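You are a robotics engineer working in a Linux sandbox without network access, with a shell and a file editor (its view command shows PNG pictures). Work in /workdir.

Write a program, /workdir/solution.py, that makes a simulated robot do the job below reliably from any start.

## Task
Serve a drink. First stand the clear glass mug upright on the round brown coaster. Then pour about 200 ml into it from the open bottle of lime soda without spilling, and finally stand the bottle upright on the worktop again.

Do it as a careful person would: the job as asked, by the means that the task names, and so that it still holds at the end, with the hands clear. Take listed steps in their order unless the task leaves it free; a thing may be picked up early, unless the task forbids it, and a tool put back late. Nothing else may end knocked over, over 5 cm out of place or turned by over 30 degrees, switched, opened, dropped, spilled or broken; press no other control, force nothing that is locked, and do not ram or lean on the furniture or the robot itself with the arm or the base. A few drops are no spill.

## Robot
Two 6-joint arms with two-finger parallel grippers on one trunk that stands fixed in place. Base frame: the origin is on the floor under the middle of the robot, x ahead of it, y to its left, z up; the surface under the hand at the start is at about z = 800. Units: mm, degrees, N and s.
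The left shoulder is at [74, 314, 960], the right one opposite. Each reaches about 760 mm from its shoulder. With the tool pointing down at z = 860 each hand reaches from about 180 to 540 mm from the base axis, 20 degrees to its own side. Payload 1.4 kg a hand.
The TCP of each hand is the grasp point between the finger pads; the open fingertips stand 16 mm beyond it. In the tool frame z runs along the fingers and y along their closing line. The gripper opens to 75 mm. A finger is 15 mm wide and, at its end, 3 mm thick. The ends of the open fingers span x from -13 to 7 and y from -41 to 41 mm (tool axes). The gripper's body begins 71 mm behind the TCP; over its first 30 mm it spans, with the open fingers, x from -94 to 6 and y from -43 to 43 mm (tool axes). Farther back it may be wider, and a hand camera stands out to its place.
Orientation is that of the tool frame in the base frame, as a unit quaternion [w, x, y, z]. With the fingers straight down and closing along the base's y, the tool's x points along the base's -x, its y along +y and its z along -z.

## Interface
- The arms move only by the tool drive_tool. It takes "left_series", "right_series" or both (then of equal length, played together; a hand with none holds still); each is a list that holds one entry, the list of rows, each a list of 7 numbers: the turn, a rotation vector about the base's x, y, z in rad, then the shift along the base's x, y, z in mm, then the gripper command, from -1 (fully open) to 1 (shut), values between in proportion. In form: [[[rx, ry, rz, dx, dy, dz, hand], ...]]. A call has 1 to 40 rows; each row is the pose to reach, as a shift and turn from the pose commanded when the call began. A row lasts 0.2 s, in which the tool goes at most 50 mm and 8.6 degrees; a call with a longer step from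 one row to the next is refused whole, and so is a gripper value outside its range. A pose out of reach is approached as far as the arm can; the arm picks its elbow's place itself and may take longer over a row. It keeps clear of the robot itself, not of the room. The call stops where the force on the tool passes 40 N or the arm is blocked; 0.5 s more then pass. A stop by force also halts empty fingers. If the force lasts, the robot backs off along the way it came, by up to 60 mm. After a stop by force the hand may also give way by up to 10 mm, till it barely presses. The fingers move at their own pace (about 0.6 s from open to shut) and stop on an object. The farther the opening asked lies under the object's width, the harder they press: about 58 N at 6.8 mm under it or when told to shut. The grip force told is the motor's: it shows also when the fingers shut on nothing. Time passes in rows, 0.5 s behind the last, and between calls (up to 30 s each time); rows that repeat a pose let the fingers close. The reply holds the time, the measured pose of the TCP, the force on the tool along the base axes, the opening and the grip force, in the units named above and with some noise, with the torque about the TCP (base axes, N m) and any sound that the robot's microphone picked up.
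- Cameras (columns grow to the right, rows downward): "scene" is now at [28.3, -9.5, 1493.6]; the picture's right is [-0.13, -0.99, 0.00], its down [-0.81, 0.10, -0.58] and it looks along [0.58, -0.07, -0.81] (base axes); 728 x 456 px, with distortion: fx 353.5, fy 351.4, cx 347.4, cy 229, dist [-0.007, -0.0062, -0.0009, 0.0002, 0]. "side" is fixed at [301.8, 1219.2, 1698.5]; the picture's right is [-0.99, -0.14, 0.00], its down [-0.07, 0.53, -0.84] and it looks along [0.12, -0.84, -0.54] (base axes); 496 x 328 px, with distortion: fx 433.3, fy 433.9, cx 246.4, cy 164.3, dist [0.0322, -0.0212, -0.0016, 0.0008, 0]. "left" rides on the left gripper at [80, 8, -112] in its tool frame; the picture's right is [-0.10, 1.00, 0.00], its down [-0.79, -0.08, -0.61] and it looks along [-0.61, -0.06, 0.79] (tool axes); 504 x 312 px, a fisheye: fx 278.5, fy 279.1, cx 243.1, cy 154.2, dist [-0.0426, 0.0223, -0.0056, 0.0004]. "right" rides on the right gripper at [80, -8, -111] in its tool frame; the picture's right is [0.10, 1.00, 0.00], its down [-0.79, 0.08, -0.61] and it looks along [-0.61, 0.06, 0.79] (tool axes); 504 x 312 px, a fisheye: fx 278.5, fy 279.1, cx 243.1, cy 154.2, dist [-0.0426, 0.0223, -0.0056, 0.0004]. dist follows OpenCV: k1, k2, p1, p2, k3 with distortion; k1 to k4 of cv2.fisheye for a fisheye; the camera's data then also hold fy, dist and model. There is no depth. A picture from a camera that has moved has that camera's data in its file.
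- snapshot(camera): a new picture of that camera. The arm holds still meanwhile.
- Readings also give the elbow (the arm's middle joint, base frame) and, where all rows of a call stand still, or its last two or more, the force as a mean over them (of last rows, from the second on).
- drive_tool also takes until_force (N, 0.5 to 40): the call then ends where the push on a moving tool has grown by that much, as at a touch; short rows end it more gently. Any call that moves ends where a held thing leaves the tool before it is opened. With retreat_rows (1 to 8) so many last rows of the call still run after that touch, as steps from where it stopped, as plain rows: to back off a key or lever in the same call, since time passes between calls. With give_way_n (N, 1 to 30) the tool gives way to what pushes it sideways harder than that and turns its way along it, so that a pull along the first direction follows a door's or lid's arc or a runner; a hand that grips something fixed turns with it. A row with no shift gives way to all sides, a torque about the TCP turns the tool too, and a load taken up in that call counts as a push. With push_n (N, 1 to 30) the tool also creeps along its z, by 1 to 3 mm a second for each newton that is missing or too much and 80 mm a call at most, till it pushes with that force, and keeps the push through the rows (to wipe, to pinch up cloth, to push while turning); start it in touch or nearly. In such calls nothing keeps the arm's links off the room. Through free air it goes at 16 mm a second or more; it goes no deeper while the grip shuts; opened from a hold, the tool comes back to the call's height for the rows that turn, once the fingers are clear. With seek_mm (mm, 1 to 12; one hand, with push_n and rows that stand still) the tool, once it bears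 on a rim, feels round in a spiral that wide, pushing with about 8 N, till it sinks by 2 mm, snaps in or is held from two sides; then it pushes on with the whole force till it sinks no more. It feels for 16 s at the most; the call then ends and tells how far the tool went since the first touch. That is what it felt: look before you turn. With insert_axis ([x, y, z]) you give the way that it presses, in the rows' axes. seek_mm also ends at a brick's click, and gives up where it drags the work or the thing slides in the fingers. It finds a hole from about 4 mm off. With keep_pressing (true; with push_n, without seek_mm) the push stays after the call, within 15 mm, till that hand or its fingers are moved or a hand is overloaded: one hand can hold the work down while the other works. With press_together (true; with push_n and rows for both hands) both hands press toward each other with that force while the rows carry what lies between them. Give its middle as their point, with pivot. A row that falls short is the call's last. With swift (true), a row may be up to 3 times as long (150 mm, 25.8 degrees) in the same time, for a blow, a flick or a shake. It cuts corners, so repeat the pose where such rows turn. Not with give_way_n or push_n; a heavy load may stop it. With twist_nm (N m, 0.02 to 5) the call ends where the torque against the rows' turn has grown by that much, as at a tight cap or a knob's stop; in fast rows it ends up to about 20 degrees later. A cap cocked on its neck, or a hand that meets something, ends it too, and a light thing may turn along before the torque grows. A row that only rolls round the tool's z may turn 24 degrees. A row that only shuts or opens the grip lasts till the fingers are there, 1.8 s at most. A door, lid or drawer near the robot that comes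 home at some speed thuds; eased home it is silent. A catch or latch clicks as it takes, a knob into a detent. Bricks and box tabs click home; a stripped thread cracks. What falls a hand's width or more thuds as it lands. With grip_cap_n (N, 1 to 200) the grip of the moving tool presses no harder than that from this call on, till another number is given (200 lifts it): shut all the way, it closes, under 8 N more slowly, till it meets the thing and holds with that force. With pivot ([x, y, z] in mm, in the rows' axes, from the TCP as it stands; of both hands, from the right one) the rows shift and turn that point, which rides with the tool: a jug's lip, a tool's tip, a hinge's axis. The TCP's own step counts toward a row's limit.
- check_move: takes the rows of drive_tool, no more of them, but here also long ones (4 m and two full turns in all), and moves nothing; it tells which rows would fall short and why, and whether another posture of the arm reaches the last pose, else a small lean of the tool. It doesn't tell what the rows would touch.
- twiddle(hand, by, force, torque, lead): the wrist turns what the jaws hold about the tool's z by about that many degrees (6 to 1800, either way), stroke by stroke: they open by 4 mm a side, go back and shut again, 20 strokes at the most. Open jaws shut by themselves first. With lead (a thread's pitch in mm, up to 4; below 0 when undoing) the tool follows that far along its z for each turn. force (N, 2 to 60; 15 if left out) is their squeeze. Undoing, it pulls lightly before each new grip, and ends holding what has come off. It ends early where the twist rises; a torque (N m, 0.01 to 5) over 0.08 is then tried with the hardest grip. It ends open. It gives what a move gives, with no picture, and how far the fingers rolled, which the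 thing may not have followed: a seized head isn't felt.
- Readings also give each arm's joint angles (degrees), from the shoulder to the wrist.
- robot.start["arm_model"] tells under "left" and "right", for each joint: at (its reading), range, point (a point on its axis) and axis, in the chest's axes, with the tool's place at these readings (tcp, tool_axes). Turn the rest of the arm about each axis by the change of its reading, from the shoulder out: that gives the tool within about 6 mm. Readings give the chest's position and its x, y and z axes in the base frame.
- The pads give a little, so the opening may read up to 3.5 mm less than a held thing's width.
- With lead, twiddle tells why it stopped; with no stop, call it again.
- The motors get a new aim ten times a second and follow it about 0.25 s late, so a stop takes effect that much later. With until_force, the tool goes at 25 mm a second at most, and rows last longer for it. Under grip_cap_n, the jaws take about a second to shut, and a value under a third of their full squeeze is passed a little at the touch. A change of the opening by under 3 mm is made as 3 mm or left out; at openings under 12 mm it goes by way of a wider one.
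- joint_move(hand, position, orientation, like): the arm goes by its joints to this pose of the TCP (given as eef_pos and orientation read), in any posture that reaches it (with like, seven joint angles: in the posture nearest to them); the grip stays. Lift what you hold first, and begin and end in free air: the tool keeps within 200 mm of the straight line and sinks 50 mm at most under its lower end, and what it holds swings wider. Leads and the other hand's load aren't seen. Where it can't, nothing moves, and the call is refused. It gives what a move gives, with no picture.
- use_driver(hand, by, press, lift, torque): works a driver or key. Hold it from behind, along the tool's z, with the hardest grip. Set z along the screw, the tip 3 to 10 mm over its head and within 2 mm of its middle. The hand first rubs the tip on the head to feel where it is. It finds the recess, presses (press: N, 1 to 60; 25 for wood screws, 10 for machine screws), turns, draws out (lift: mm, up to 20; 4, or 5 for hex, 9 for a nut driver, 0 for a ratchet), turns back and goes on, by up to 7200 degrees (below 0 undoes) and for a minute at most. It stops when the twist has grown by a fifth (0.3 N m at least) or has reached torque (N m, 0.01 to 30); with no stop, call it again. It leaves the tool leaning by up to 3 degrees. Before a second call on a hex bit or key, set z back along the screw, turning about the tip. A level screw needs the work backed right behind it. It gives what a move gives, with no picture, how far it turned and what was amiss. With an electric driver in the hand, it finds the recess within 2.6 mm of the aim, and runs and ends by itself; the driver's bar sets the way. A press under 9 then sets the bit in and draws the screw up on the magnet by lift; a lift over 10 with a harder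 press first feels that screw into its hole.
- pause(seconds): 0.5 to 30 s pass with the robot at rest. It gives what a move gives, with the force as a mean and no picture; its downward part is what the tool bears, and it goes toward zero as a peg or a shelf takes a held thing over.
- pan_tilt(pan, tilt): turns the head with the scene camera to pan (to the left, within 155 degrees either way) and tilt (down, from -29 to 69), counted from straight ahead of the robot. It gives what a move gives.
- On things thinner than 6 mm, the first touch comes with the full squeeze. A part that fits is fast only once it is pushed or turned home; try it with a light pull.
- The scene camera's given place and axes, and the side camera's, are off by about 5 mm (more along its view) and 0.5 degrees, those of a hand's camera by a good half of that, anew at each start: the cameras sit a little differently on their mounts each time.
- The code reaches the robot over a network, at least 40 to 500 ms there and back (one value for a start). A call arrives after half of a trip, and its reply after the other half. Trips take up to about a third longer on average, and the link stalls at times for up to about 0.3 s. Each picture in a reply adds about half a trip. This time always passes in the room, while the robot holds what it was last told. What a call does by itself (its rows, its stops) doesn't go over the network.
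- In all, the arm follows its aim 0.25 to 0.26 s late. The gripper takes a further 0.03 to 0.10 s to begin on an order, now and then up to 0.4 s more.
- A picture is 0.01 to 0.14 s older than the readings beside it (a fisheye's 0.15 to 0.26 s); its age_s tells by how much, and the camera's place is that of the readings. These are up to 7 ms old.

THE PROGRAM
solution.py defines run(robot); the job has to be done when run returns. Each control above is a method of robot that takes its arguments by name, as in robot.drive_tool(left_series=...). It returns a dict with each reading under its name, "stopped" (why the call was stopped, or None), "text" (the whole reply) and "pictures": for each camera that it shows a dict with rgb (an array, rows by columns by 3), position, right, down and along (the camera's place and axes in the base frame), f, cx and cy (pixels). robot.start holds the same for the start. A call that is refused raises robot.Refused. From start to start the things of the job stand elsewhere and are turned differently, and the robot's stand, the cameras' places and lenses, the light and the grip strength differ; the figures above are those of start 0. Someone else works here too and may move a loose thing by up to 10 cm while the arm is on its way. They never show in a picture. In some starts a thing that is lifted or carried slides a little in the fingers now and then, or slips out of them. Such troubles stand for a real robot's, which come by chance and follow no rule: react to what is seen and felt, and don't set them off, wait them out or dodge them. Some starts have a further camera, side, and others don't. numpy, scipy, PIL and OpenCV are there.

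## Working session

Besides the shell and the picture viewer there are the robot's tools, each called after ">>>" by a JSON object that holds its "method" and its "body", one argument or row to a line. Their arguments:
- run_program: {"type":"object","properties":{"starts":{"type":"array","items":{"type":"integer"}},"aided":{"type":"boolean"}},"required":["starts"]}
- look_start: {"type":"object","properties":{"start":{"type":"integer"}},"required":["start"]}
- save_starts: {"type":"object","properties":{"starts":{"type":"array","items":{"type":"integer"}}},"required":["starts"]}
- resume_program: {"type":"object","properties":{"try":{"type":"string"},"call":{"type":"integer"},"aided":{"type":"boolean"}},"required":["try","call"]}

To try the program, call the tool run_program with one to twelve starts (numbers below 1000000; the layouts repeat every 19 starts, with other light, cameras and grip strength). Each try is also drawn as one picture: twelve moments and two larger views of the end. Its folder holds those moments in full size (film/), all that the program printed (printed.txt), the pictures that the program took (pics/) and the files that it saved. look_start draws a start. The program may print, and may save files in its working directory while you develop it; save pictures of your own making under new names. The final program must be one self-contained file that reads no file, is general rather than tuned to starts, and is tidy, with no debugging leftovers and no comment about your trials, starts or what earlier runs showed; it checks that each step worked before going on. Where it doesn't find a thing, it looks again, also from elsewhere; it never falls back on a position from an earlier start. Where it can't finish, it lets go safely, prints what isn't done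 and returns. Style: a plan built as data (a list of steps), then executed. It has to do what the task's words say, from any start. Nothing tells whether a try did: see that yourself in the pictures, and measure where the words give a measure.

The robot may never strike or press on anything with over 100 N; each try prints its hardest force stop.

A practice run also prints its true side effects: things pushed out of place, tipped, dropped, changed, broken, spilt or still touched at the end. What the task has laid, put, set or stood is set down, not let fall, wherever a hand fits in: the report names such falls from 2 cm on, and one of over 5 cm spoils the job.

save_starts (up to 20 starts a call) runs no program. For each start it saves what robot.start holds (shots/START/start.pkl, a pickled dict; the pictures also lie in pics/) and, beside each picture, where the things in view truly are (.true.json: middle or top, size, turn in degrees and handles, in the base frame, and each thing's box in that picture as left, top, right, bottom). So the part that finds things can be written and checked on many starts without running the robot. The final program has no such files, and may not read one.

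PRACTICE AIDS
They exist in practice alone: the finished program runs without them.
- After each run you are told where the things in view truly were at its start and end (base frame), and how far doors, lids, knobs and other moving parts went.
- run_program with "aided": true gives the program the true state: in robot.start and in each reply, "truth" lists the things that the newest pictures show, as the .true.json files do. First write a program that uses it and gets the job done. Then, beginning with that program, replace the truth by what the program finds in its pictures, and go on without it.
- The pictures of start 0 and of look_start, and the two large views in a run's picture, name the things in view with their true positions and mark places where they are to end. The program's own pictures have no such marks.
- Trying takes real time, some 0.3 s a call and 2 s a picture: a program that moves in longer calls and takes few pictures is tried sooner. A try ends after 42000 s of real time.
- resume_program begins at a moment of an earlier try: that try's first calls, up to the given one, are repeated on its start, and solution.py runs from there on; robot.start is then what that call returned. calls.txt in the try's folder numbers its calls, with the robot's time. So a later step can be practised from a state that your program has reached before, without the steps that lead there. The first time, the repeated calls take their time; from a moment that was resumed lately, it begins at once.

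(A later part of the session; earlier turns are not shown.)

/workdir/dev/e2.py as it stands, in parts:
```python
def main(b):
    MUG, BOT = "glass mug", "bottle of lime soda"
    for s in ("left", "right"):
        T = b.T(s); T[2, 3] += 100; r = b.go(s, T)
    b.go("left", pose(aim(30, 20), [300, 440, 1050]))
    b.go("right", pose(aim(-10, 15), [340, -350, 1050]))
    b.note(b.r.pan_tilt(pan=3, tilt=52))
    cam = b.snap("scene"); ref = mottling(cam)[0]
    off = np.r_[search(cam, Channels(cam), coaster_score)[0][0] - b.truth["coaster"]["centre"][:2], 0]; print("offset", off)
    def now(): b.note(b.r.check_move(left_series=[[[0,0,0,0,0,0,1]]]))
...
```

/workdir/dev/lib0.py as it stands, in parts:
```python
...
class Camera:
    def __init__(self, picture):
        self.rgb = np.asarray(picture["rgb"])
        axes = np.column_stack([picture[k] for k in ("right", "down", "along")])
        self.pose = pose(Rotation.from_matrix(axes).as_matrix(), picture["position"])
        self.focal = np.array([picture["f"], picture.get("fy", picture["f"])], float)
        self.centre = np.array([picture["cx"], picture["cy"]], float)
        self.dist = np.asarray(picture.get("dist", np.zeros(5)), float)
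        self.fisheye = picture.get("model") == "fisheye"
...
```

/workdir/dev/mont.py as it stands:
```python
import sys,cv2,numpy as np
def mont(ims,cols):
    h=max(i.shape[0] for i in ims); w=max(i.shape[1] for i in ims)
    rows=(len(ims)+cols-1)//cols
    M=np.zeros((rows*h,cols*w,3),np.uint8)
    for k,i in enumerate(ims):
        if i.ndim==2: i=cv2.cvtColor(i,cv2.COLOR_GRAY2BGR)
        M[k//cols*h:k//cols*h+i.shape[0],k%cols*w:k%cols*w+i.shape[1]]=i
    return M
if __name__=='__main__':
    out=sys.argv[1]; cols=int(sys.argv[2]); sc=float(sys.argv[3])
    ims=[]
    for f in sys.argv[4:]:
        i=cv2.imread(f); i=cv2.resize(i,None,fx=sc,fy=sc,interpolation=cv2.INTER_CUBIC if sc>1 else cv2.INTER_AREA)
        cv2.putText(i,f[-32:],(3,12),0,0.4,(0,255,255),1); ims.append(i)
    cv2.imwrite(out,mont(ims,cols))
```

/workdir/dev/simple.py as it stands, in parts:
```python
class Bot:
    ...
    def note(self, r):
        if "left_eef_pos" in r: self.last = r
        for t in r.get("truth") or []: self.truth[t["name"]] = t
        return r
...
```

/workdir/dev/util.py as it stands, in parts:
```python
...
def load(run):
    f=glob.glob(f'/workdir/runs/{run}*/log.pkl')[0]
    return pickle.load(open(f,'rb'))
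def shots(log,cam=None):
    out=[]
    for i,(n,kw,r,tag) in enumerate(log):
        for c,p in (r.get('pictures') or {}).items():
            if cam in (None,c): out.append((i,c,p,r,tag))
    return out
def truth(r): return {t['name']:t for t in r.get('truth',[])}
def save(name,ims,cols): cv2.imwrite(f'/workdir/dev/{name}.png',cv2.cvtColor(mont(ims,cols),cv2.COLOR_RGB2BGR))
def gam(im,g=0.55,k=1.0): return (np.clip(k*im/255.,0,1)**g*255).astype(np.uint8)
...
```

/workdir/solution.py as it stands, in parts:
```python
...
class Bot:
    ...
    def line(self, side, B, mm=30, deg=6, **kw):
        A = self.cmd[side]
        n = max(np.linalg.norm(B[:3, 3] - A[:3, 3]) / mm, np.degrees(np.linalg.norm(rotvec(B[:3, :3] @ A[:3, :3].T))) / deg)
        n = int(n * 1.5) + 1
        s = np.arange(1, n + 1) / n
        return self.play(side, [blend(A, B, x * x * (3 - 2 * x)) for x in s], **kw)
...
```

View /workdir/dev/m1.png

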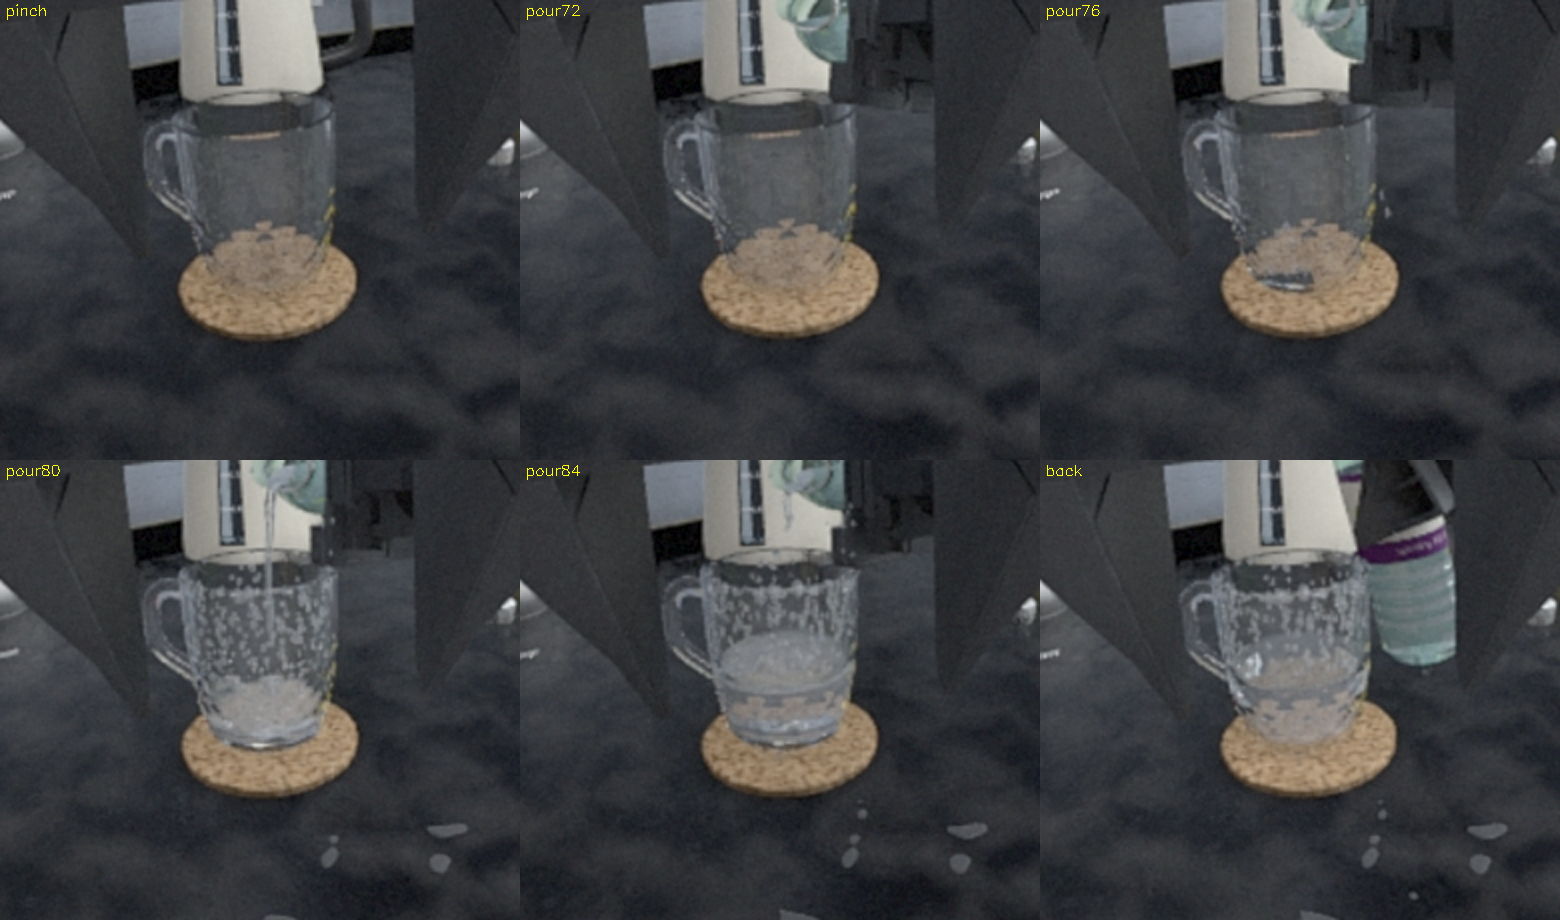

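```bash
mkdir -p /workdir/dev/p; cd /workdir/dev/p
cat > a_geometry.py <<'E'
"""Serve a drink: stand the mug on the coaster, pour 200 ml of soda into it, stand the bottle back.

The left hand carries the mug by its wall and then watches the level; the right hand pours.
Lengths are in mm, angles in degrees, and poses are 4 x 4 matrices in the frame of the head camera's
first picture, to which every other picture is aligned by the pattern of the worktop.
"""
import math
from collections import namedtuple

import cv2
import numpy as np
from scipy import ndimage, optimize
from scipy.spatial.transform import Rotation

SERVING = 200.0  # ml
TOP = 800.0  # height of the worktop
UP = np.array([0.0, 0.0, 1.0])

# The things, as rows of (height, radius).
COASTER_RADIUS, COASTER_HEIGHT = 50.0, 6.0
MUG_OUTSIDE = np.array([[0, 30.5], [6, 33.0], [20, 35.6], [40, 38.0], [60, 39.3], [94, 40.0]])
MUG_HEIGHT, MUG_WALL_RADIUS = 94.0, 38.5
BOTTLE_OUTSIDE = np.array([[0, 29], [6, 32], [142, 32], [150, 31], [160, 28.5], [170, 24.5], [180, 19.5],
                           [190, 14.5], [195, 13.5], [214, 13.5]])
BOTTLE_HEIGHT, BOTTLE_RADIUS, MOUTH_RADIUS = 214.0, 32.2, 12.0
LABEL = (80.0, 94.0, 136.5, 141.0)  # edges of its two purple bands
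NECK_RING = (196.0, 15.5)


class Trouble(Exception):
    """A step did not work."""


def require(condition, complaint):
    if not condition:
        raise Trouble(complaint)


# ---------------------------------------------------------------- geometry

def length(v):
    return np.linalg.norm(v, axis=-1)


def unit(v):
    v = np.asarray(v, float)
    return v / length(v)[..., None]


def turn(axis, degrees):
    return Rotation.from_rotvec(unit(axis) * math.radians(degrees)).as_matrix()


def rotvec(R):
    return Rotation.from_matrix(R).as_rotvec()


def pose(R, p):
    T = np.eye(4)
    T[:3, :3], T[:3, 3] = R, p
    return T


def shifted(T, by):
    return pose(T[:3, :3], T[:3, 3] + by)


def apply(T, points):
    return np.asarray(points, float) @ T[:3, :3].T + T[:3, 3]


def blend(A, B, share):
    R = Rotation.from_rotvec(share * rotvec(B[:3, :3] @ A[:3, :3].T)).as_matrix() @ A[:3, :3]
    return pose(R, A[:3, 3] + share * (B[:3, 3] - A[:3, 3]))


def steps_between(A, B, mm, degrees):
    angle = math.degrees(length(rotvec(B[:3, :3] @ A[:3, :3].T)))
    return max(length(B[:3, 3] - A[:3, 3]) / mm, angle / degrees)


def eased(n):
    """n shares of a way that starts and ends slowly."""
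    s = np.arange(1, n + 1) / n
    return s * s * (3 - 2 * s)


def aim(heading, pitch):
    """The tool pointing down, then swung up by pitch toward the heading."""
    return turn(UP, heading) @ turn([0, 1, 0], 180 - pitch)


def along(heading):
    return np.array([math.cos(math.radians(heading)), math.sin(math.radians(heading)), 0.0])


def bearing(v):
    return math.degrees(math.atan2(v[1], v[0]))


def at_height(xy, z):
    return np.concatenate([xy[..., :2], np.full(xy.shape[:-1] + (1,), z)], -1)


def apart(a, b):
    return length(a[..., :2] - b[..., :2])


E
cat > b_camera.py <<'E'
# ---------------------------------------------------------------- cameras

def blur(image, sigma):
    return cv2.GaussianBlur(image, (0, 0), sigma)


def sample(image, pixels):
    """The image's values at any array of pixels; zero outside."""
    flat = np.asarray(pixels, np.float32).reshape(-1, 2)
    grid = np.resize(flat, (-(-len(flat) // 1024), 1024, 2))
    return cv2.remap(image, grid, None, cv2.INTER_LINEAR).ravel()[:len(flat)].reshape(pixels.shape[:-1])


class View:
    """A picture with its camera's pose and lens, and with maps of the colours that matter."""

    def __init__(self, picture):
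        axes = np.column_stack([picture[k] for k in ("right", "down", "along")])
        self.pose = pose(Rotation.from_matrix(axes).as_matrix(), picture["position"])
        self.focal = np.array([picture["f"], picture.get("fy", picture["f"])], float)
        self.centre = np.array([picture["cx"], picture["cy"]], float)
        self.dist = np.asarray(picture.get("dist", np.zeros(5)), float)
        self.fisheye = picture.get("model") == "fisheye"
        rgb = np.asarray(picture["rgb"], np.float32)
        self.grey = rgb.mean(2)
        smooth = blur(self.grey, 2)
        worktop = rgb[smooth <= np.percentile(smooth, 35)].mean(0) + 1e-3
        r, g, b = cv2.split(rgb * (worktop.mean() / worktop))
        total = blur(r + g + b, 0.6) + 2 * worktop.mean()
        self.light = np.log(total / (5 * worktop.mean()))
        self.green = blur(g - (r + b) / 2, 0.7) / total
        self.purple = np.maximum(blur(np.minimum(r - g, b - g), 0.5), 0) / 30
        self.brown = np.maximum(blur(np.minimum(r - b, 2.5 * np.minimum(r - g, g - b)), 0.5), 0) / 40
        self.white = np.minimum(np.minimum(r, g), b) / 100

    @property
    def eye(self):
        return self.pose[:3, 3]

    def scale(self, point):
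        """Pixels per mm at a point."""
        return self.focal[0] / length(point - self.eye)

    def project(self, points):
        q, k = (points - self.eye) @ self.pose[:3, :3], self.dist
        if self.fisheye:
            r = np.hypot(q[..., 0], q[..., 1]) + 1e-9
            angle = np.minimum(np.arctan2(r, q[..., 2]), 1.6)
            s = angle * angle
            xy = q[..., :2] * (angle * (1 + s * (k[0] + s * (k[1] + s * (k[2] + s * k[3])))) / r)[..., None]
        else:
            x, y = (np.clip(q[..., i] / np.maximum(q[..., 2], 1.0), -1.6, 1.6) for i in (0, 1))
            s = x * x + y * y
            radial = 1 + s * (k[0] + s * (k[1] + s * k[4]))
            xy = np.stack([x * radial + 2 * k[2] * x * y + k[3] * (s + 2 * x * x),
                           y * radial + 2 * k[3] * x * y + k[2] * (s + 2 * y * y)], -1)
        return xy * self.focal + self.centre

    def beside(self, image, curves, *offsets):
        """The image's values along curves, so many pixels to the left of their run."""
        pixels = self.project(curves)
        run = np.gradient(pixels, axis=-2) + 1e-9
        left = unit(np.stack([run[..., 1], -run[..., 0]], -1))
        inside = ((pixels > 3) & (pixels < np.array(image.shape[::-1]) - 4)).all(-1)
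        return [sample(image, pixels + offset * left) * inside for offset in offsets]

    def edge(self, image, curves, width):
        left, right = self.beside(image, curves, width, -width)
        return left - right

    def ridge(self, image, curves, width):
        left, middle, right = self.beside(image, curves, width, 0, -width)
        return middle - (left + right) / 2


class WorktopMap:
    """The mottling of the worktop as seen from above, by which other views are aligned."""
    STEP = 2.0
    POINTS = at_height(np.moveaxis(np.mgrid[200:1000:STEP, -640:720:STEP], 0, -1), TOP)

    def __init__(self, view):
        self.pattern = self.mottling(view)[0]

    def mottling(self, view):
        flat = sample(blur(view.grey, 0.8) + 1, view.project(self.POINTS))
        valid = (flat > 1) & (unit(view.eye - self.POINTS)[..., 2] > 0.3)
        if valid.any():
            valid = ndimage.binary_erosion(valid & (flat < 2.2 * np.percentile(flat[valid], 20)), iterations=3)
        weight = valid.astype(np.float32)

        def mean(image, sigma):
            return blur(image * weight, sigma) / (blur(weight, sigma) + 1e-3)

        band = mean(flat, 1.3) - mean(flat, 8)
        return np.clip(band / (np.sqrt(mean(band * band, 15)) + 0.1), -2.5, 2.5) * weight, valid

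    def rays(self, view, spacing):
        band, valid = (a[::spacing, ::spacing] for a in self.mottling(view))
        return self.POINTS[::spacing, ::spacing][valid] - view.eye, band[valid]

    def read(self, pattern, eye, rays):
        xy = eye[..., :2] + rays[..., :2] * ((TOP - eye[..., 2]) / np.minimum(rays[..., 2], -1))[..., None]
        return sample(pattern, ((xy - self.POINTS[0, 0, :2]) / self.STEP)[..., ::-1])

    def align(self, view, within):
        """Corrects the view's pose by up to so many degrees; tells whether the patterns matched."""
        given, soft = view.pose, blur(self.pattern, 2.0)
        rays, values = self.rays(view, 5)
        if len(values) < 150:
            return False
        angles = np.radians(np.arange(-within, within + 0.1, 1.5))
        turns = Rotation.from_rotvec(np.stack(np.meshgrid(*[angles] * 3), -1).reshape(-1, 3)).as_matrix()
        ahead = 130 * given[:3, 2]
        eyes = view.eye + ahead - turns @ ahead
        turned = rays.astype(np.float32) @ turns.transpose(0, 2, 1).astype(np.float32)
        best = np.argmax(self.read(soft, eyes[:, None].astype(np.float32), turned) @ values)
        view.pose = pose(turns[best] @ given[:3, :3], eyes[best])
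        for pattern in (1.3 * soft, self.pattern, self.pattern):
            rays, values = self.rays(view, 2)

            def misfit(x):
                found = self.read(pattern, view.eye + x[3:], Rotation.from_rotvec(x[:3] / 200).apply(rays))
                return np.r_[0.8 * found - values, x / 3]

            def slopes(x):
                return np.column_stack([misfit(x + step) - misfit(x - step) for step in np.eye(6) / 2])

            x = optimize.least_squares(misfit, np.zeros(6), slopes, loss="cauchy", f_scale=0.8, x_scale=5.0,
                                       max_nfev=15).x
            view.pose = pose(Rotation.from_rotvec(x[:3] / 200).as_matrix() @ view.pose[:3, :3], view.eye + x[3:])
        rays, values = self.rays(view, 2)
        found = self.read(self.pattern, view.eye, rays)
        shared = found != 0
        likeness = np.corrcoef(found[shared], values[shared])[0, 1] if shared.sum() > 300 else 0.0
        matched = likeness > 0.3 and likeness * math.sqrt(shared.sum()) > 30
        note("align", round(likeness, 2), shared.sum(), matched)  #dev
        if not matched:
            view.pose = given
        return matched


E
cd /workdir/dev; python - <<'E'
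from util import *; from lib0 import *
log=load('004')
ims=[]
for i,c,p,r,tag in shots(log):
    if i<48 and i>5:
        t=truth(r).get('glass mug'); print(i,c,tag,t and (t['centre'],t['yaw']))
        im=gam(p['rgb'][::-1,::-1] if c!='scene' else p['rgb'][60:372,100:604],0.6).copy(); cv2.putText(im,f'{i} {c}',(5,15),0,0.5,(255,255,0)); ims.append(im)
save('m1',ims,3)
E
```

```text
6 scene  ([531.0, 318.0, 847.0], 59.0)
7 right  ([531.0, 318.0, 847.0], 59.0)
10 left  ([531.0, 318.0, 847.0], 59.0)
12 left  ([531.0, 318.0, 847.0], 59.0)
14 left  ([531.0, 318.0, 847.0], 59.0)
18 left  ([531.0, 318.0, 847.0], 59.0)
20 left pinch ([531.0, 317.0, 848.0], 60.0)
24 left pinch ([531.0, 316.0, 872.0], 60.0)
28 left pinch ([565.0, 95.0, 870.0], 35.0)
29 scene pinch ([565.0, 95.0, 870.0], 35.0)
43 left pinch ([573.0, 91.0, 853.0], 35.0)
47 left pinch ([573.0, 91.0, 853.0], 35.0)
```

View /workdir/dev/m1.png

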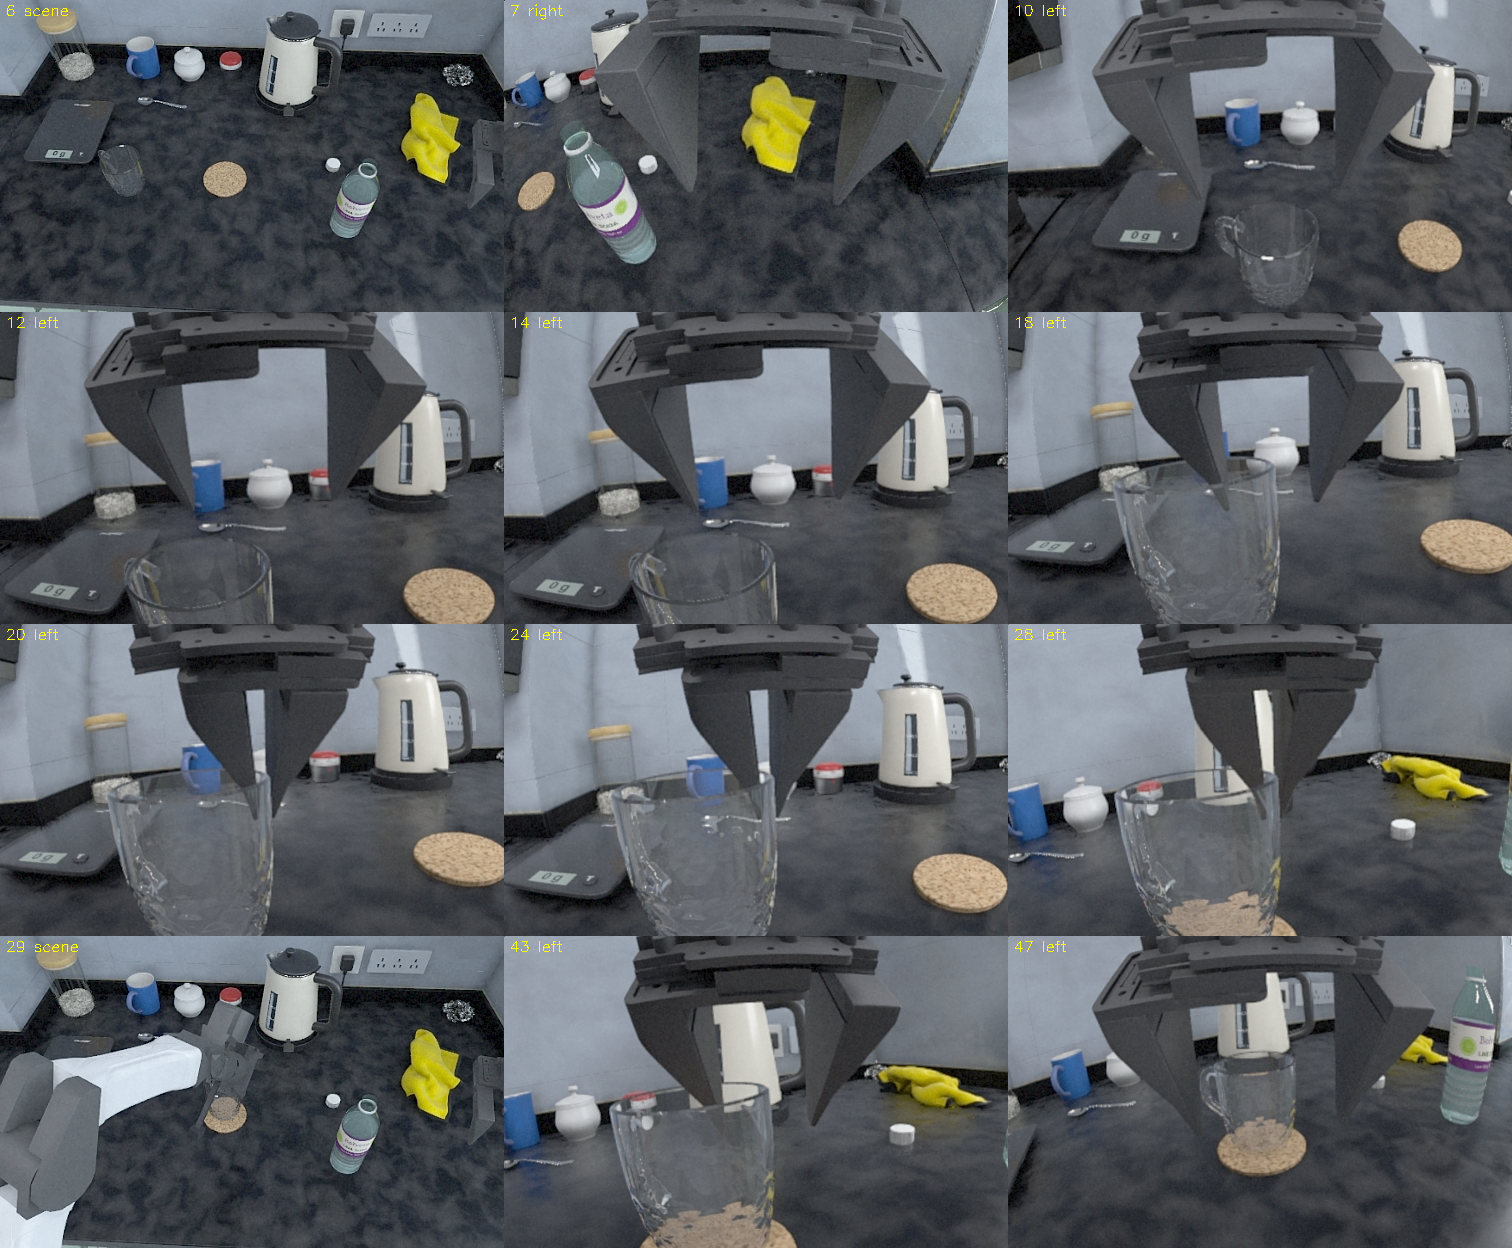

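```bash
cd /workdir/dev/p
cat > c_seeing.py <<'E'
# ---------------------------------------------------------------- finding things

class Outlines:
    """The visible curves of a round body, for many trial poses at once. Angle 0 faces the camera."""

    def __init__(self, view, feet, axes):
        self.feet, self.axes = feet[:, None], np.broadcast_to(axes, feet.shape)[:, None]
        to_eye = view.eye - self.feet
        self.eye_height = (to_eye * self.axes).sum(-1)
        across = to_eye - self.eye_height[..., None] * self.axes
        self.eye_distance, self.near = length(across), unit(across)
        self.right = np.cross(self.axes, self.near)
        self.scale = view.scale((self.feet + 60 * self.axes).mean((0, 1)))

    def at(self, z, radius, angle):
        z, radius, angle = (np.asarray(a, float)[..., None] for a in (z, radius, angle))
        return self.feet + z * self.axes + radius * (np.cos(angle) * self.near + np.sin(angle) * self.right)

    def arc(self, z, radius, start, end, n=20):
        return self.at(z, radius, np.radians(np.linspace(start, end, n)))

    def flank(self, profile, low, high, side, n=14):
        z = np.linspace(low, high, n)[::side]
        below, radius, above = (np.interp(z + dz, *profile.T) for dz in (-3, 0, 3))
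        cosine = (radius + (above - below) / 6 * (self.eye_height - z)) / self.eye_distance
        return self.at(z, radius, side * np.arccos(np.clip(cosine, -0.9, 0.9)))


def squashed(values):
    """The mean along each curve, with no single value counting for more than 1."""
    return (values / np.sqrt(1 + values * values)).mean(-1)


def coaster_score(view, shape, soft):
    width = 1.5 + soft
    brown = blur(view.brown, 0.5 * width)
    edges = shape.arc(1, COASTER_RADIUS, -85, 85), shape.arc(COASTER_HEIGHT, COASTER_RADIUS, 95, 265)
    return np.mean([squashed(view.edge(brown, curve, width)) for curve in edges], 0)


def mug_score(view, shape, soft):
    """Glass is a little lighter than the worktop behind it, and its rim is a fine line."""
    width = max(1.3, 1.6 * shape.scale) + soft
    light = blur(view.light, 0.45 * width)
    outline = [shape.flank(MUG_OUTSIDE, 8, 88, 1), shape.flank(MUG_OUTSIDE, 8, 88, -1),
               shape.arc(2, 31.5, -75, 75, 14), shape.arc(MUG_HEIGHT, 40, 95, 265)]
    rim = [shape.arc(MUG_HEIGHT - 0.5, MUG_WALL_RADIUS, start, start + 180) for start in (-90, 90)]
    parts = [np.tanh(view.edge(light, curve, width) / 0.1).mean(1) for curve in outline]
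    parts += [np.tanh(np.abs(view.ridge(light, curve, 1.3 * width)) / 0.05).mean(1) for curve in rim]
    inside = view.beside(light, shape.at(np.linspace(25, 80, 12), 25, np.tile([-1.5, 0, 1.5], 4)), 0)[0]
    return np.mean(parts, 0) - np.clip(np.median(inside, 1) - 0.7, 0, 1)


def label_score(view, shape, soft):
    """The bottle from afar, by the purple and white of its label."""
    width = 1.3 + soft
    purple, white = blur(view.purple, 0.5 * width), blur(view.white, 0.5 * width)
    parts = [sign * squashed(view.edge(purple, shape.arc(z, BOTTLE_RADIUS, -68, 68, 16), width))
             for z, sign in zip(LABEL, (1, -1, 1, -1))]
    for image, low, high in ((purple, *LABEL[:2]), (white, *LABEL[1:3])):
        parts.append(sum(squashed(view.edge(image, shape.flank(BOTTLE_OUTSIDE, low + 2, high - 2, side, 8), width))
                         for side in (1, -1)))
    parts.append(2 * squashed(view.ridge(white, shape.arc(*NECK_RING, -100, 100), max(4 * shape.scale, 1.5) + soft)))
    return np.mean(parts, 0)


def bottle_score(view, shape, soft):
    """The bottle from close by: the label's bands, both flanks and the white ring on the neck."""
    width = 1.2 + soft
    light, green = blur(view.light, 0.4 * width), blur(view.green, 0.4 * width)
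    parts = []
    for z, sign, colour in zip(LABEL, (-1, 1, -1, 1), (1, 0.5, 0.5, 1)):
        band = shape.arc(z, BOTTLE_RADIUS, -70, 70)
        parts.append(sign * (squashed(view.edge(light, band, width) / 0.5)
                             + colour * squashed(view.edge(green, band, width) / 0.06)))
    for low, high in ((55, 140), (142, 190)):
        for side in (1, -1):
            flank = shape.flank(BOTTLE_OUTSIDE, low, high, side, 16)
            parts.append(squashed(np.hypot(view.edge(light, flank, width) / 0.4, view.edge(green, flank, width) / 0.04)))
    parts.append(squashed(view.ridge(light, shape.arc(*NECK_RING, -100, 100), max(3.5 * shape.scale, 1.5) + soft) / 0.3))
    return np.mean(parts, 0)


def climb(score, spread, rounds, n):
    """The cross-entropy method round zero; score(trials, soft) is asked for ever sharper answers."""
    random = np.random.default_rng(0)
    x, scatter = np.zeros(len(spread)), np.diag(np.square(spread)).astype(float)
    for k in range(rounds):
        trials = np.vstack([x, random.multivariate_normal(x, scatter, n, check_valid="ignore")])
        best = trials[np.argsort(-score(trials, max(0.0, 1 - k / (0.6 * rounds))))[:n // 7]]
        scatter = 0.25 * scatter + 0.75 * (best - x).T @ (best - x) / len(best)
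        x = best.mean(0)
    return x, float(score(x[None], 0.0)[0])


def fit(views, score, body, mm, degrees=0.0, middle=0.0, soft=2.0):
    """The pose near body that scores best in the views, and its score. It tips about its point at middle."""
    def placed(x):
        axes = unit(np.column_stack([np.radians(x[:, 3:]), np.ones(len(x))])) @ body[:3, :3].T
        return body[:3, 3] + middle * (body[:3, 2] - axes) + x[:, :3], axes

    def total(x, share):
        return np.mean([score(view, Outlines(view, *placed(x)), soft * share) for view in views], 0)

    spread = np.r_[np.broadcast_to(mm, 3), degrees, degrees]
    x, value = climb(total, spread, *((14, 200) if degrees else (8, 80)))
    (foot,), (axis,) = placed(x[None])
    return pose(Rotation.from_rotvec(np.cross(body[:3, 2], axis)).as_matrix() @ body[:3, :3], foot), value


def standing(foot):
    return pose(np.eye(3), foot)


def search(view, score, near, within, avoid=()):
    """Where a thing stands best within so many mm of a place and off the avoided places, and its score."""
    spacing = np.clip(2.6 / view.scale(near), 3.0, 6.0)
    offsets = np.moveaxis(np.mgrid[-within:within:spacing, -within:within:spacing], 0, -1)
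    feet = at_height(near[:2] + offsets, near[2])
    free = (length(offsets) < within) & (feet[..., 0] > 250) & (feet[..., 0] < 760)
    for place, radius in avoid:
        free &= apart(feet, place) > radius
    values = np.full(free.shape, -1.0)
    values[free] = score(view, Outlines(view, feet[free], UP), 0.4 * spacing * view.scale(near))
    peaks = free & (values == ndimage.maximum_filter(values, 9))
    fits = [fit([view], score, standing(foot), (3, 3, 0), soft=0.6)
            for foot in feet[peaks][np.argsort(-values[peaks])[:3]]]
    body, value = max(fits, key=lambda found: found[1])
    return body[:3, 3], value


def handle_bearing(view, foot):
    """The direction in which the mug's handle stands out as a light loop."""
    bearings = np.arange(0, 360, 6.0)
    t = np.linspace(0.25, math.pi - 0.25, 16)[:, None]
    loops = np.array([foot + (42 + 32 * np.sin(t) ** 0.7) * along(b) + (56 + 23 * np.cos(t)) * UP for b in bearings])
    scale = view.scale(foot + 56 * UP)
    glints = blur(np.abs(blur(view.light, 0.8 * scale) - blur(view.light, 2.5 * scale)), 1.5 * scale)
    values = squashed(view.beside(glints, loops, 0)[0] / 0.05)
    body = view.project(Outlines(view, foot[None], UP).at(np.repeat([5, MUG_HEIGHT], 24), np.repeat([36, 43], 24),
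                                                          np.radians(np.arange(48) * 15.0))[0])
    outside = np.ones_like(glints)
    cv2.fillConvexPoly(outside, cv2.convexHull(np.rint(body).astype(np.int32)), 0)
    shown = view.beside(outside, loops, 0)[0]
    values = squashed((view.beside(glints, loops, 0)[0] - 0.02) * shown / 0.04)
    return bearings[np.argmax(values)], values.max()


E
cat > d_arm.py <<'E'
# ---------------------------------------------------------------- arms

class Chain:
    """The kinematics of one arm, in radians."""
    MARGINS = np.radians([[10, -10], [10, -10], [24, -12], [6, -6], [15, -15], [8, -8]])

    def __init__(self, start, side):
        model = start["arm_model"][side]
        joints = [i for i, axis in enumerate(model["axis"]) if np.any(axis)]
        chest = pose(np.array(start["chest axes"], float).T, start["chest position"])
        self.home, self.limits = np.radians(model["at"])[joints], np.radians(model["range"])[joints]
        self.points = apply(chest, np.array(model["point"])[joints])
        self.axes = unit(np.array(model["axis"])[joints] @ chest[:3, :3].T)
        self.tool = chest @ pose(Rotation.from_matrix(np.array(model["tool_axes"]).T).as_matrix(), model["tcp"])

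    def forward(self, q):
        """The tool's pose, and each joint's place and axis."""
        T, points, axes = np.eye(4), [], []
        turns = Rotation.from_rotvec(self.axes * (q - self.home)[:, None]).as_matrix()
        for R, point, axis in zip(turns, self.points, self.axes):
            points.append(apply(T, point))
            axes.append(T[:3, :3] @ axis)
            T = T @ pose(R, point - R @ point)
        return T @ self.tool, np.array(points), np.array(axes)

    def solve(self, target, q, limits=None):
        """The joint angles near q for a tool pose, and whether they reach it."""
        for _ in range(25):
            T, points, axes = self.forward(q)
            miss = np.r_[target[:3, 3] - T[:3, 3], 200 * rotvec(target[:3, :3] @ T[:3, :3].T)]
            if length(miss) < 0.05:
                break
            J = np.vstack([np.cross(axes, T[:3, 3] - points).T, 200 * axes.T])
            move = J.T @ np.linalg.solve(J @ J.T + 25 * np.eye(6), miss)
            q = np.clip(q + move * min(1, 0.4 / np.abs(move).max()), *(self.limits if limits is None else limits).T)
        return q, length(miss) < 1

    def reaches(self, path):
        q = self.home
        for target in path:
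            q, reached = self.solve(target, q, self.limits + self.MARGINS)
            if not reached:
                return False
        return True


Load = namedtuple("Load", "weight centre")  # N, and the centre of mass in the tool's frame
NO_LOAD = Load(0.0, np.zeros(3))


class Arm:
    """One arm with soft joints: commands lead the goal by the joints' sag and friction."""
    STIFFNESS = np.array([80, 80, 80, 10, 10, 10]) * 1000.0  # N mm / rad
    FRICTION = np.radians([0.3, 0.35, 0.4, 0.45, 0.2, 0.1])
    OPEN = 75.0

    def __init__(self, robot, side):
        self.robot, self.side = robot, side
        self.chain = Chain(robot.start, side)
        self.shoulder = self.chain.points[0]
        self.take(robot.start)
        self.command, self.q = self.reading, self.chain.home
        self.mount = np.linalg.inv(self.reading) @ View(robot.start["pictures"][side]).pose
        self.twist, self.shift = np.eye(3), np.zeros(3)  # from the reading to the true pose
        self.lead, self.trim = np.zeros(6), np.zeros(6)
        self.opening, self.load = self.OPEN, NO_LOAD

    def take(self, reply):
        w, x, y, z = reply[self.side + "_orientation"]
        self.reading = pose(Rotation.from_quat([x, y, z, w]).as_matrix(), reply[self.side + "_eef_pos"])
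        self.gap = reply[self.side + "_finger_gap"]

    @property
    def pose(self):
        return pose(self.reading[:3, :3] @ self.twist, self.reading[:3, 3] + self.shift)

    def as_read(self, T):
        return pose(T[:3, :3] @ self.twist.T, T[:3, 3] - self.shift)

    def reaches(self, *path):
        return self.chain.reaches([self.as_read(T) for T in path])

    def heading_to(self, point):
        return bearing(point - self.shoulder)

    def look(self, worktop=None):
        """A picture from the hand; aligned with the worktop, it tells where the hand truly is."""
        view = View(self.robot.snapshot(camera=self.side)["pictures"][self.side])
        view.pose = self.pose @ self.mount
        if worktop and worktop.align(view, within=3 if self.shift.any() else 9):
            true = view.pose @ np.linalg.inv(self.mount)
            self.twist, self.shift = self.reading[:3, :3].T @ true[:3, :3], true[:3, 3] - self.reading[:3, 3]
            note(self.side, "twist", np.degrees(rotvec(self.twist)), "shift", self.shift)  #dev
        keep(view)  #dev
        return view

    def drive(self, commands, **options):
        """Plays commanded poses, one a row."""
        rows = []
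        for before, after in zip([self.command] + commands, commands):
            n = math.ceil(steps_between(before, after, 45, 8) + 1e-6)
            rows += [blend(before, after, (k + 1) / n) for k in range(n)]
        grip = 1 - 2 * self.opening / self.OPEN
        for first in range(0, len(rows), 40):
            part, origin = rows[first:first + 40], self.command
            series = [[*rotvec(T[:3, :3] @ origin[:3, :3].T).tolist(), *(T[:3, 3] - origin[:3, 3]).tolist(), grip]
                      for T in part]
            reply = self.robot.drive_tool(**{self.side + "_series": [series]}, **options)
            self.take(reply)
            self.command = self.reading if reply["stopped"] else part[-1]
            require(not reply["stopped"], reply["stopped"])

    def follow(self, path, borne=1.0):
        """Moves through true poses, bearing these shares of the load."""
        q, commands = self.chain.solve(self.reading, self.q)[0], []
        for goal, share in zip(path, np.broadcast_to(borne, len(path))):
            before, q = q, self.chain.solve(self.as_read(goal), q)[0]
            self.lead = np.clip(self.lead + 2 * (q - before), -self.FRICTION, self.FRICTION)
            T, points, axes = self.chain.forward(q)
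            torque = self.load.weight * np.cross(axes, apply(T, self.load.centre) - points)[:, 2]
            commands.append(self.chain.forward(q + self.lead + share * (torque / self.STIFFNESS + self.trim))[0])
        self.q = q
        self.drive(commands)
        note(self.side, "err", self.pose[:3, 3] - path[-1][:3, 3], np.degrees(rotvec(self.pose[:3, :3] @ path[-1][:3, :3].T)), "trim", np.degrees(self.trim), level=2)  #dev

    def line_to(self, goal, speed, bow=np.zeros(3)):
        """The path to a goal at up to speed mm a row, bowed out by a vector in its middle."""
        start = self.pose
        n = int(1.5 * (steps_between(start, goal, speed, speed / 5) + 2 * length(bow) / speed)) + 1
        return [shifted(blend(start, goal, s), 4 * s * (1 - s) * bow) for s in eased(n)]

    def move(self, goal, speed=30):
        if self.load is NO_LOAD:
            self.trim = np.zeros(6)
        self.follow(self.line_to(goal, speed))

    def settle(self, goal, within):
        """Takes out what is left of the way to a goal in free air."""
        for _ in range(3):
            if steps_between(self.pose, goal, within, within / 2) < 1:
                break
            wanted, reached = (self.chain.solve(T, self.q)[0] for T in (self.as_read(goal), self.reading))
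            self.trim += np.clip(0.8 * (wanted - reached), -0.02, 0.02)
            self.follow([blend(self.pose, goal, 0.5), goal])

    def fingers(self, opening, **options):
        self.opening = opening
        self.drive([self.command] * 4, **options)

    def lift(self, load, height):
        """Takes up the load's weight where it stands, then raises it."""
        start = self.pose
        self.load, self.trim = load, np.zeros(6)
        self.follow([shifted(start, s * height * UP) for s in np.r_[0, 0, eased(6)]], np.r_[0.4, 0.8, np.ones(6)])
        self.settle(shifted(start, height * UP), 4)

    def set_down(self, rest):
        """Lowers the load to about this pose of the tool, till the surface below bears it."""
        way = self.line_to(rest, 5)
        fading = 1 - eased(8)
        self.follow(way + [shifted(rest, -5 * (1 - s) * UP) for s in fading], np.r_[np.ones(len(way)), fading])
        self.load, self.trim = NO_LOAD, np.zeros(6)
        for _ in range(3):
            hanging = self.pose[2, 3] < rest[2, 3] - 6
            rest = pose(rest[:3, :3], at_height(self.pose[:3, 3], self.pose[2, 3] - 3))
            self.move(rest, 5)
            if not hanging:
                return
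        raise Trouble("nothing bears the load")


E
cat > e_clear.py <<'E'
# ---------------------------------------------------------------- clearance

# Obstacles as stacks of cylinders (bottom, top, radius); the mug's handle may point anywhere.
MUG_BULK = ((0, MUG_HEIGHT, 40), (28, 78, 79), (28, 84, 70))
BOTTLE_BULK = ((0, 160, 32), (160, 185, 27), (185, BOTTLE_HEIGHT, 17))


def hand_balls(opening):
    """The hand, its wrist and its camera as balls (x, y, z, radius) in the tool's frame."""
    balls = [(x, y, -82, 27) for x in (-14, -44, -74) for y in (-20, 20)]
    balls += [(-44, 0, -125, 34), (-44, 0, -166, 45), (20, 0, -98, 20), (55, 0, -108, 20), (89, 0, -119, 19)]
    for side in (-1, 1):
        balls += [(x, side * (opening / 2 + y), z, r)
                  for x, y, z, r in ((0, 2, 10, 8), (-8, 5, -6, 14), (-6, 10, -26, 16), (-34, 10, -26, 16))]
        balls += [(x, side * (opening / 2 + 15), -51, 21) for x in (-8, -43, -78)]
    return np.array(balls, float)


def ring_balls(profile, held):
    """Points round a held thing with this profile, as balls in the tool's frame."""
    points = [r * along(angle) + z * UP for z, r in profile for angle in range(0, 360, 20)]
    return at_radius(apply(held, points), 0.0)


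def at_radius(points, radius):
    return np.column_stack([points, np.full(len(points), radius)])


def clearance(path, balls, obstacles):
    """The least distance of the balls, carried along a path, from the worktop and from (foot, bulk) obstacles."""
    points = np.array([apply(T, balls[:, :3]) for T in path])
    distances = [points[..., 2] - TOP]
    for foot, bulk in obstacles:
        out, up = apart(points, foot), points[..., 2] - foot[2]
        for bottom, top, radius in bulk:
            distances.append(np.hypot(np.maximum(out - radius, 0), np.maximum(np.maximum(bottom - up, up - top), 0)))
    return float((np.min(distances, 0) - balls[:, 3]).min())


def best_of(options, room, enough, complaint):
    """The first option that leaves enough room, or else the roomiest."""
    tried = []
    for option in options:
        tried.append((room(option), option))
        if tried[-1][0] >= enough:
            break
    most, option = max(tried, key=lambda t: t[0])
    note("room", round(most), "option", len(tried), level=2)  #dev
    require(most > 3, complaint)
    return option


def travel(arm, goal, obstacles, carried=None, speed=30):
    """Moves to a goal round the obstacles; what is carried (as balls) stays low."""
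    balls = hand_balls(arm.gap) if carried is None else np.vstack([hand_balls(arm.gap), carried])
    way = goal[:3, 3] - arm.pose[:3, 3]
    aside = along(bearing(way) + 90)
    bows = [np.zeros(3)] + [size * direction for size in (40, 80, 120, 170)
                            for direction in ((UP, aside, -aside) if carried is None else (aside, -aside))]

    def room(bow):
        path = arm.line_to(goal, 20, bow)
        return clearance(path, balls, obstacles) if not bow.any() or arm.reaches(*path[::3]) else 0

    at_ends = clearance([arm.pose, goal], balls, obstacles)
    bow = best_of(bows, room, min(25, at_ends - 3), "there is no free way") if at_ends > 6 else bows[0]
    if carried is None:
        arm.trim = np.zeros(6)
    arm.follow(arm.line_to(goal, speed, bow))


E
cd /workdir/dev; cat > devhead.py <<'E'
VERBOSE = 2
def _fmt(a):
    if isinstance(a, np.ndarray): return "[" + " ".join("%.1f" % x for x in a.ravel()) + "]"
    if isinstance(a, (float, np.floating)): return "%.2f" % a
    return str(a)
def note(*args, level=1):
    REC.notes.append((len(REC.log), level, " ".join(_fmt(a) for a in args)))
    if not hasattr(REC, "start"): print(*map(_fmt, args))
def keep(view, **more):
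    REC.poses[len(REC.log) - 1] = view
class REC: notes = []; log = []; poses = {}
E
cat > mk.sh <<'E'
#!/bin/bash
cd /workdir/dev
cat p/[a-e]_*.py devhead.py > lib.py
if [ "$1" = final ]; then cat p/*.py | grep -v '#dev$' > ../solution.py; else cat p/*.py devhead.py devtail.py $1 > ../solution.py; cat p/*.py devhead.py > lib.py; fi
python -m py_compile ../solution.py
E
chmod +x mk.sh; cat p/[a-e]_*.py devhead.py > lib.py
cat > t_scene.py <<'E'
import sys,time; sys.path.insert(0,'/workdir/dev')
from util import *; from lib import *
for s in map(int,sys.argv[1:]):
    d=pickle.load(open(f'/workdir/shots/{s}/start.pkl','rb'))
    T={}
    for f in glob.glob(f'/workdir/shots/{s}/pics/*.true.json'):
        for t in json.load(open(f))['things']: T[t['name']]=t
    v=View(d['pictures']['scene']); t0=time.time()
    m=T['glass mug']; out=f'{s:3d}'; avoid=[]
    for nm,sc,tr in(('co',coaster_score,T['coaster']['centre'][:2]),('bo',label_score,T['bottle of lime soda']['centre'][:2]),('mug',mug_score,(np.array(m['centre'])-19.5*along(m['yaw']))[:2])):
        f,val=search(v,sc,np.array([500,0,800.]),500,avoid); e=f[:2]-tr
        f2,val2=search(v,sc,np.array([500,0,800.]),500,avoid+[(f,50)])
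        if nm=='co': e0=e
        else: e=e-e0
        if nm=='bo': avoid=[(f,70)]
        out+=f' | {nm} {e[0]:6.1f} {e[1]:6.1f} s {val:.2f} 2nd {val2:.2f}'
    hb=handle_bearing(v,f)
    print(out,f2[:2].round(),'handle %4.0f %.2f true %4.0f'%((hb[0]+180)%360-180,hb[1],m['yaw']),'%.1fs'%(time.time()-t0))
E
python t_scene.py $(seq 0 18)
```

```text
  0 | co    7.1   13.1 s 0.86 2nd 0.27 | bo    1.8   -4.6 s 0.42 2nd 0.10 | mug    0.8    7.9 s 0.81 2nd 0.52 [ 725. -169.] handle   90 0.67 true   87 1.5s
  1 | co   -9.4    0.7 s 0.86 2nd 0.27 | bo    4.1   -1.5 s 0.42 2nd 0.10 | mug    2.5    5.7 s 0.90 2nd 0.56 [ 459. -368.] handle   84 0.52 true   59 1.6s
  2 | co    9.2   -0.8 s 0.78 2nd 0.70 | bo    0.7   -1.7 s 0.37 2nd 0.10 | mug   -0.3    0.3 s 0.80 2nd 0.49 [ 673. -184.] handle -102 0.62 true  -94 1.5s
  3 | co    2.9    5.1 s 0.81 2nd 0.57 | bo   83.5  788.9 s 0.11 2nd 0.10 | mug    0.0    4.2 s 0.88 2nd 0.66 [516. -21.] handle  132 0.64 true  135 1.5s
  4 | co  -13.0    0.4 s 0.83 2nd 0.32 | bo    3.2    0.7 s 0.44 2nd 0.11 | mug   -6.3   -0.8 s 0.78 2nd 0.56 [532. 388.] handle  -96 0.62 true  -91 1.6s
  5 | co   -0.7   -0.1 s 0.83 2nd 0.82 | bo    0.3    1.6 s 0.41 2nd 0.10 | mug   -1.5   -1.0 s 0.78 2nd 0.76 [490.  65.] handle  144 0.33 true -156 1.5s
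  6 | co    4.3    0.5 s 0.83 2nd 0.30 | bo    1.0    0.9 s 0.51 2nd 0.11 | mug    3.6    1.4 s 0.84 2nd 0.57 [569. 381.] handle   36 0.35 true   39 1.6s
  7 | co   -1.1    6.7 s 0.89 2nd 0.45 | bo    2.2   -1.0 s 0.32 2nd 0.09 | mug    1.7   -2.0 s 0.85 2nd 0.52 [563. 352.] handle  -48 0.56 true  -48 1.5s
  8 | co    0.2    2.0 s 0.82 2nd 0.39 | bo   -1.7   -1.3 s 0.37 2nd 0.10 | mug    1.5   -2.9 s 0.74 2nd 0.55 [561. 389.] handle  -84 0.66 true  -75 1.6s
  9 | co    1.3    8.8 s 0.76 2nd 0.74 | bo    3.9   -3.5 s 0.25 2nd 0.10 | mug    0.6   -1.3 s 0.85 2nd 0.56 [561. 398.] handle   -6 0.44 true   12 1.5s
 10 | co   -1.7    1.7 s 0.81 2nd 0.29 | bo    1.4   -6.2 s 0.33 2nd 0.08 | mug   -5.1   -5.1 s 0.57 2nd 0.51 [388.  71.] handle  -54 0.70 true  -71 1.5s
 11 | co    7.2    8.9 s 0.84 2nd 0.15 | bo    0.8   -1.5 s 0.44 2nd 0.11 | mug   -1.5   -1.3 s 0.86 2nd 0.54 [383. 250.] handle   96 0.75 true  103 1.5s
 12 | co    3.8    8.4 s 0.80 2nd 0.16 | bo    2.6   -1.7 s 0.40 2nd 0.10 | mug    4.8   -1.4 s 0.78 2nd 0.46 [641. -87.] handle  -48 0.60 true  -42 1.7s
 13 | co    1.8    4.2 s 0.86 2nd 0.75 | bo   -1.3   -1.6 s 0.47 2nd 0.13 | mug    3.8    2.6 s 0.88 2nd 0.68 [587. 401.] handle  -30 0.78 true  -41 1.5s
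 14 | co    0.3   -1.7 s 0.83 2nd 0.82 | bo   -0.1   -4.7 s 0.34 2nd 0.13 | mug   -1.6    3.1 s 0.79 2nd 0.56 [570. 356.] handle   72 0.80 true   86 1.5s
 15 | co   -8.0   -4.5 s 0.77 2nd 0.76 | bo    4.0    1.1 s 0.38 2nd 0.12 | mug    1.9    0.2 s 0.87 2nd 0.60 [420. 237.] handle -138 0.46 true -142 2.0s
 16 | co   -0.8    1.4 s 0.78 2nd 0.78 | bo    0.6   -0.8 s 0.37 2nd 0.11 | mug    2.4    2.8 s 0.82 2nd 0.54 [ 570. -288.] handle   60 0.57 true   71 1.8s
 17 | co    6.0   -6.1 s 0.85 2nd 0.28 | bo    2.0   -0.7 s 0.36 2nd 0.09 | mug   -0.2   -1.0 s 0.75 2nd 0.52 [ 758. -423.] handle  132 0.72 true -128 2.0s
 18 | co    0.4   -2.1 s 0.79 2nd 0.79 | bo    2.5   -0.3 s 0.34 2nd 0.11 | mug   -0.6   -1.7 s 0.82 2nd 0.55 [459. -48.] handle -114 0.71 true -102 1.9s
```

```bash
cd /workdir/dev; python - <<'E'
from util import *; from lib import *
log=load('004')
for i in (64,73,121,136):
    print(truth(log[i][2]).get('bottle of lime soda'))
# lip path clearances
def bottle_at(th,d,z):
    R=turn([0,1,0],th); return pose(R,np.array([-d,0,806+94+z])-R@[MOUTH_RADIUS,0,214])
prof=[(z,np.interp(z,*BOTTLE_OUTSIDE.T)) for z in list(range(0,214,4))+[214]]+[(196,15.5)]
balls=ring_balls(prof,np.eye(4))
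def cl(th,d,z):
    T=bottle_at(th,d,z); P=apply(T,balls[:,:3]); 
    up=pose(np.eye(3),[0,0,500])
    return P[:,2].min()-800, clearance([up@T],balls,[(np.array([0,0,1306.]),MUG_BULK)]), clearance([up@T],balls,[(np.array([0,0,1306.]),MUG_BULK[:1])])
for row in [(0,130,146),(10,100,147),(20,70,140),(30,48,128),(40,32,110),(50,22,86),(55,19,72),(60,17,58),(65,16,44),(70,16,35),(75,16,28),(80,16,22),(85,16,18),(90,16,16),(100,16,15)]:
    print(row,np.round(cl(*row),1))
E
```

```text
{'name': 'bottle of lime soda', 'centre': [435.0, -178.0, 907.0], 'size': [64.0, 64.0, 214.0], 'yaw': -103.0, 'tilt': 0, 'foot_top_z': [800.0, 1014.0]}
{'name': 'bottle of lime soda', 'centre': [614.0, -24.0, 916.0], 'size': [64.0, 64.0, 214.0], 'yaw': -103.0, 'tilt': 45, 'foot_top_z': [809.0, 1023.0]}
{'name': 'bottle of lime soda', 'centre': [617.0, -23.0, 930.0], 'size': [64.0, 64.0, 214.0], 'yaw': -127.0, 'tilt': 78, 'foot_top_z': [865.0, 996.0]}
{'name': 'bottle of lime soda', 'centre': [618.0, -23.0, 940.0], 'size': [64.0, 64.0, 214.0], 'yaw': -137.0, 'tilt': 85, 'foot_top_z': [886.0, 993.0]}
(0, 130, 146) [32. 31. 70.]
(10, 100, 147) [33.3 29.  64.6]
(20, 70, 140) [33.1 24.9 56.1]
(30, 48, 128) [34.2 25.2 50.9]
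(40, 32, 110) [35.1 25.  44.6]
(50, 22, 86) [35.4 21.5 34.6]
(55, 19, 72) [35.3 17.7 28.6]
(60, 17, 58) [36.3 12.5 22.8]
(65, 16, 44) [38.   6.5 17.4]
(70, 16, 35) [45.3  4.6 15.2]
(75, 16, 28) [55.3  4.2 13.6]
(80, 16, 22) [66.5  4.7 11.9]
(85, 16, 18) [80.1  6.  11.3]
(90, 16, 16) [96.   9.4 12.1]
(100, 16, 15) [107.5  13.5  13.5]
```

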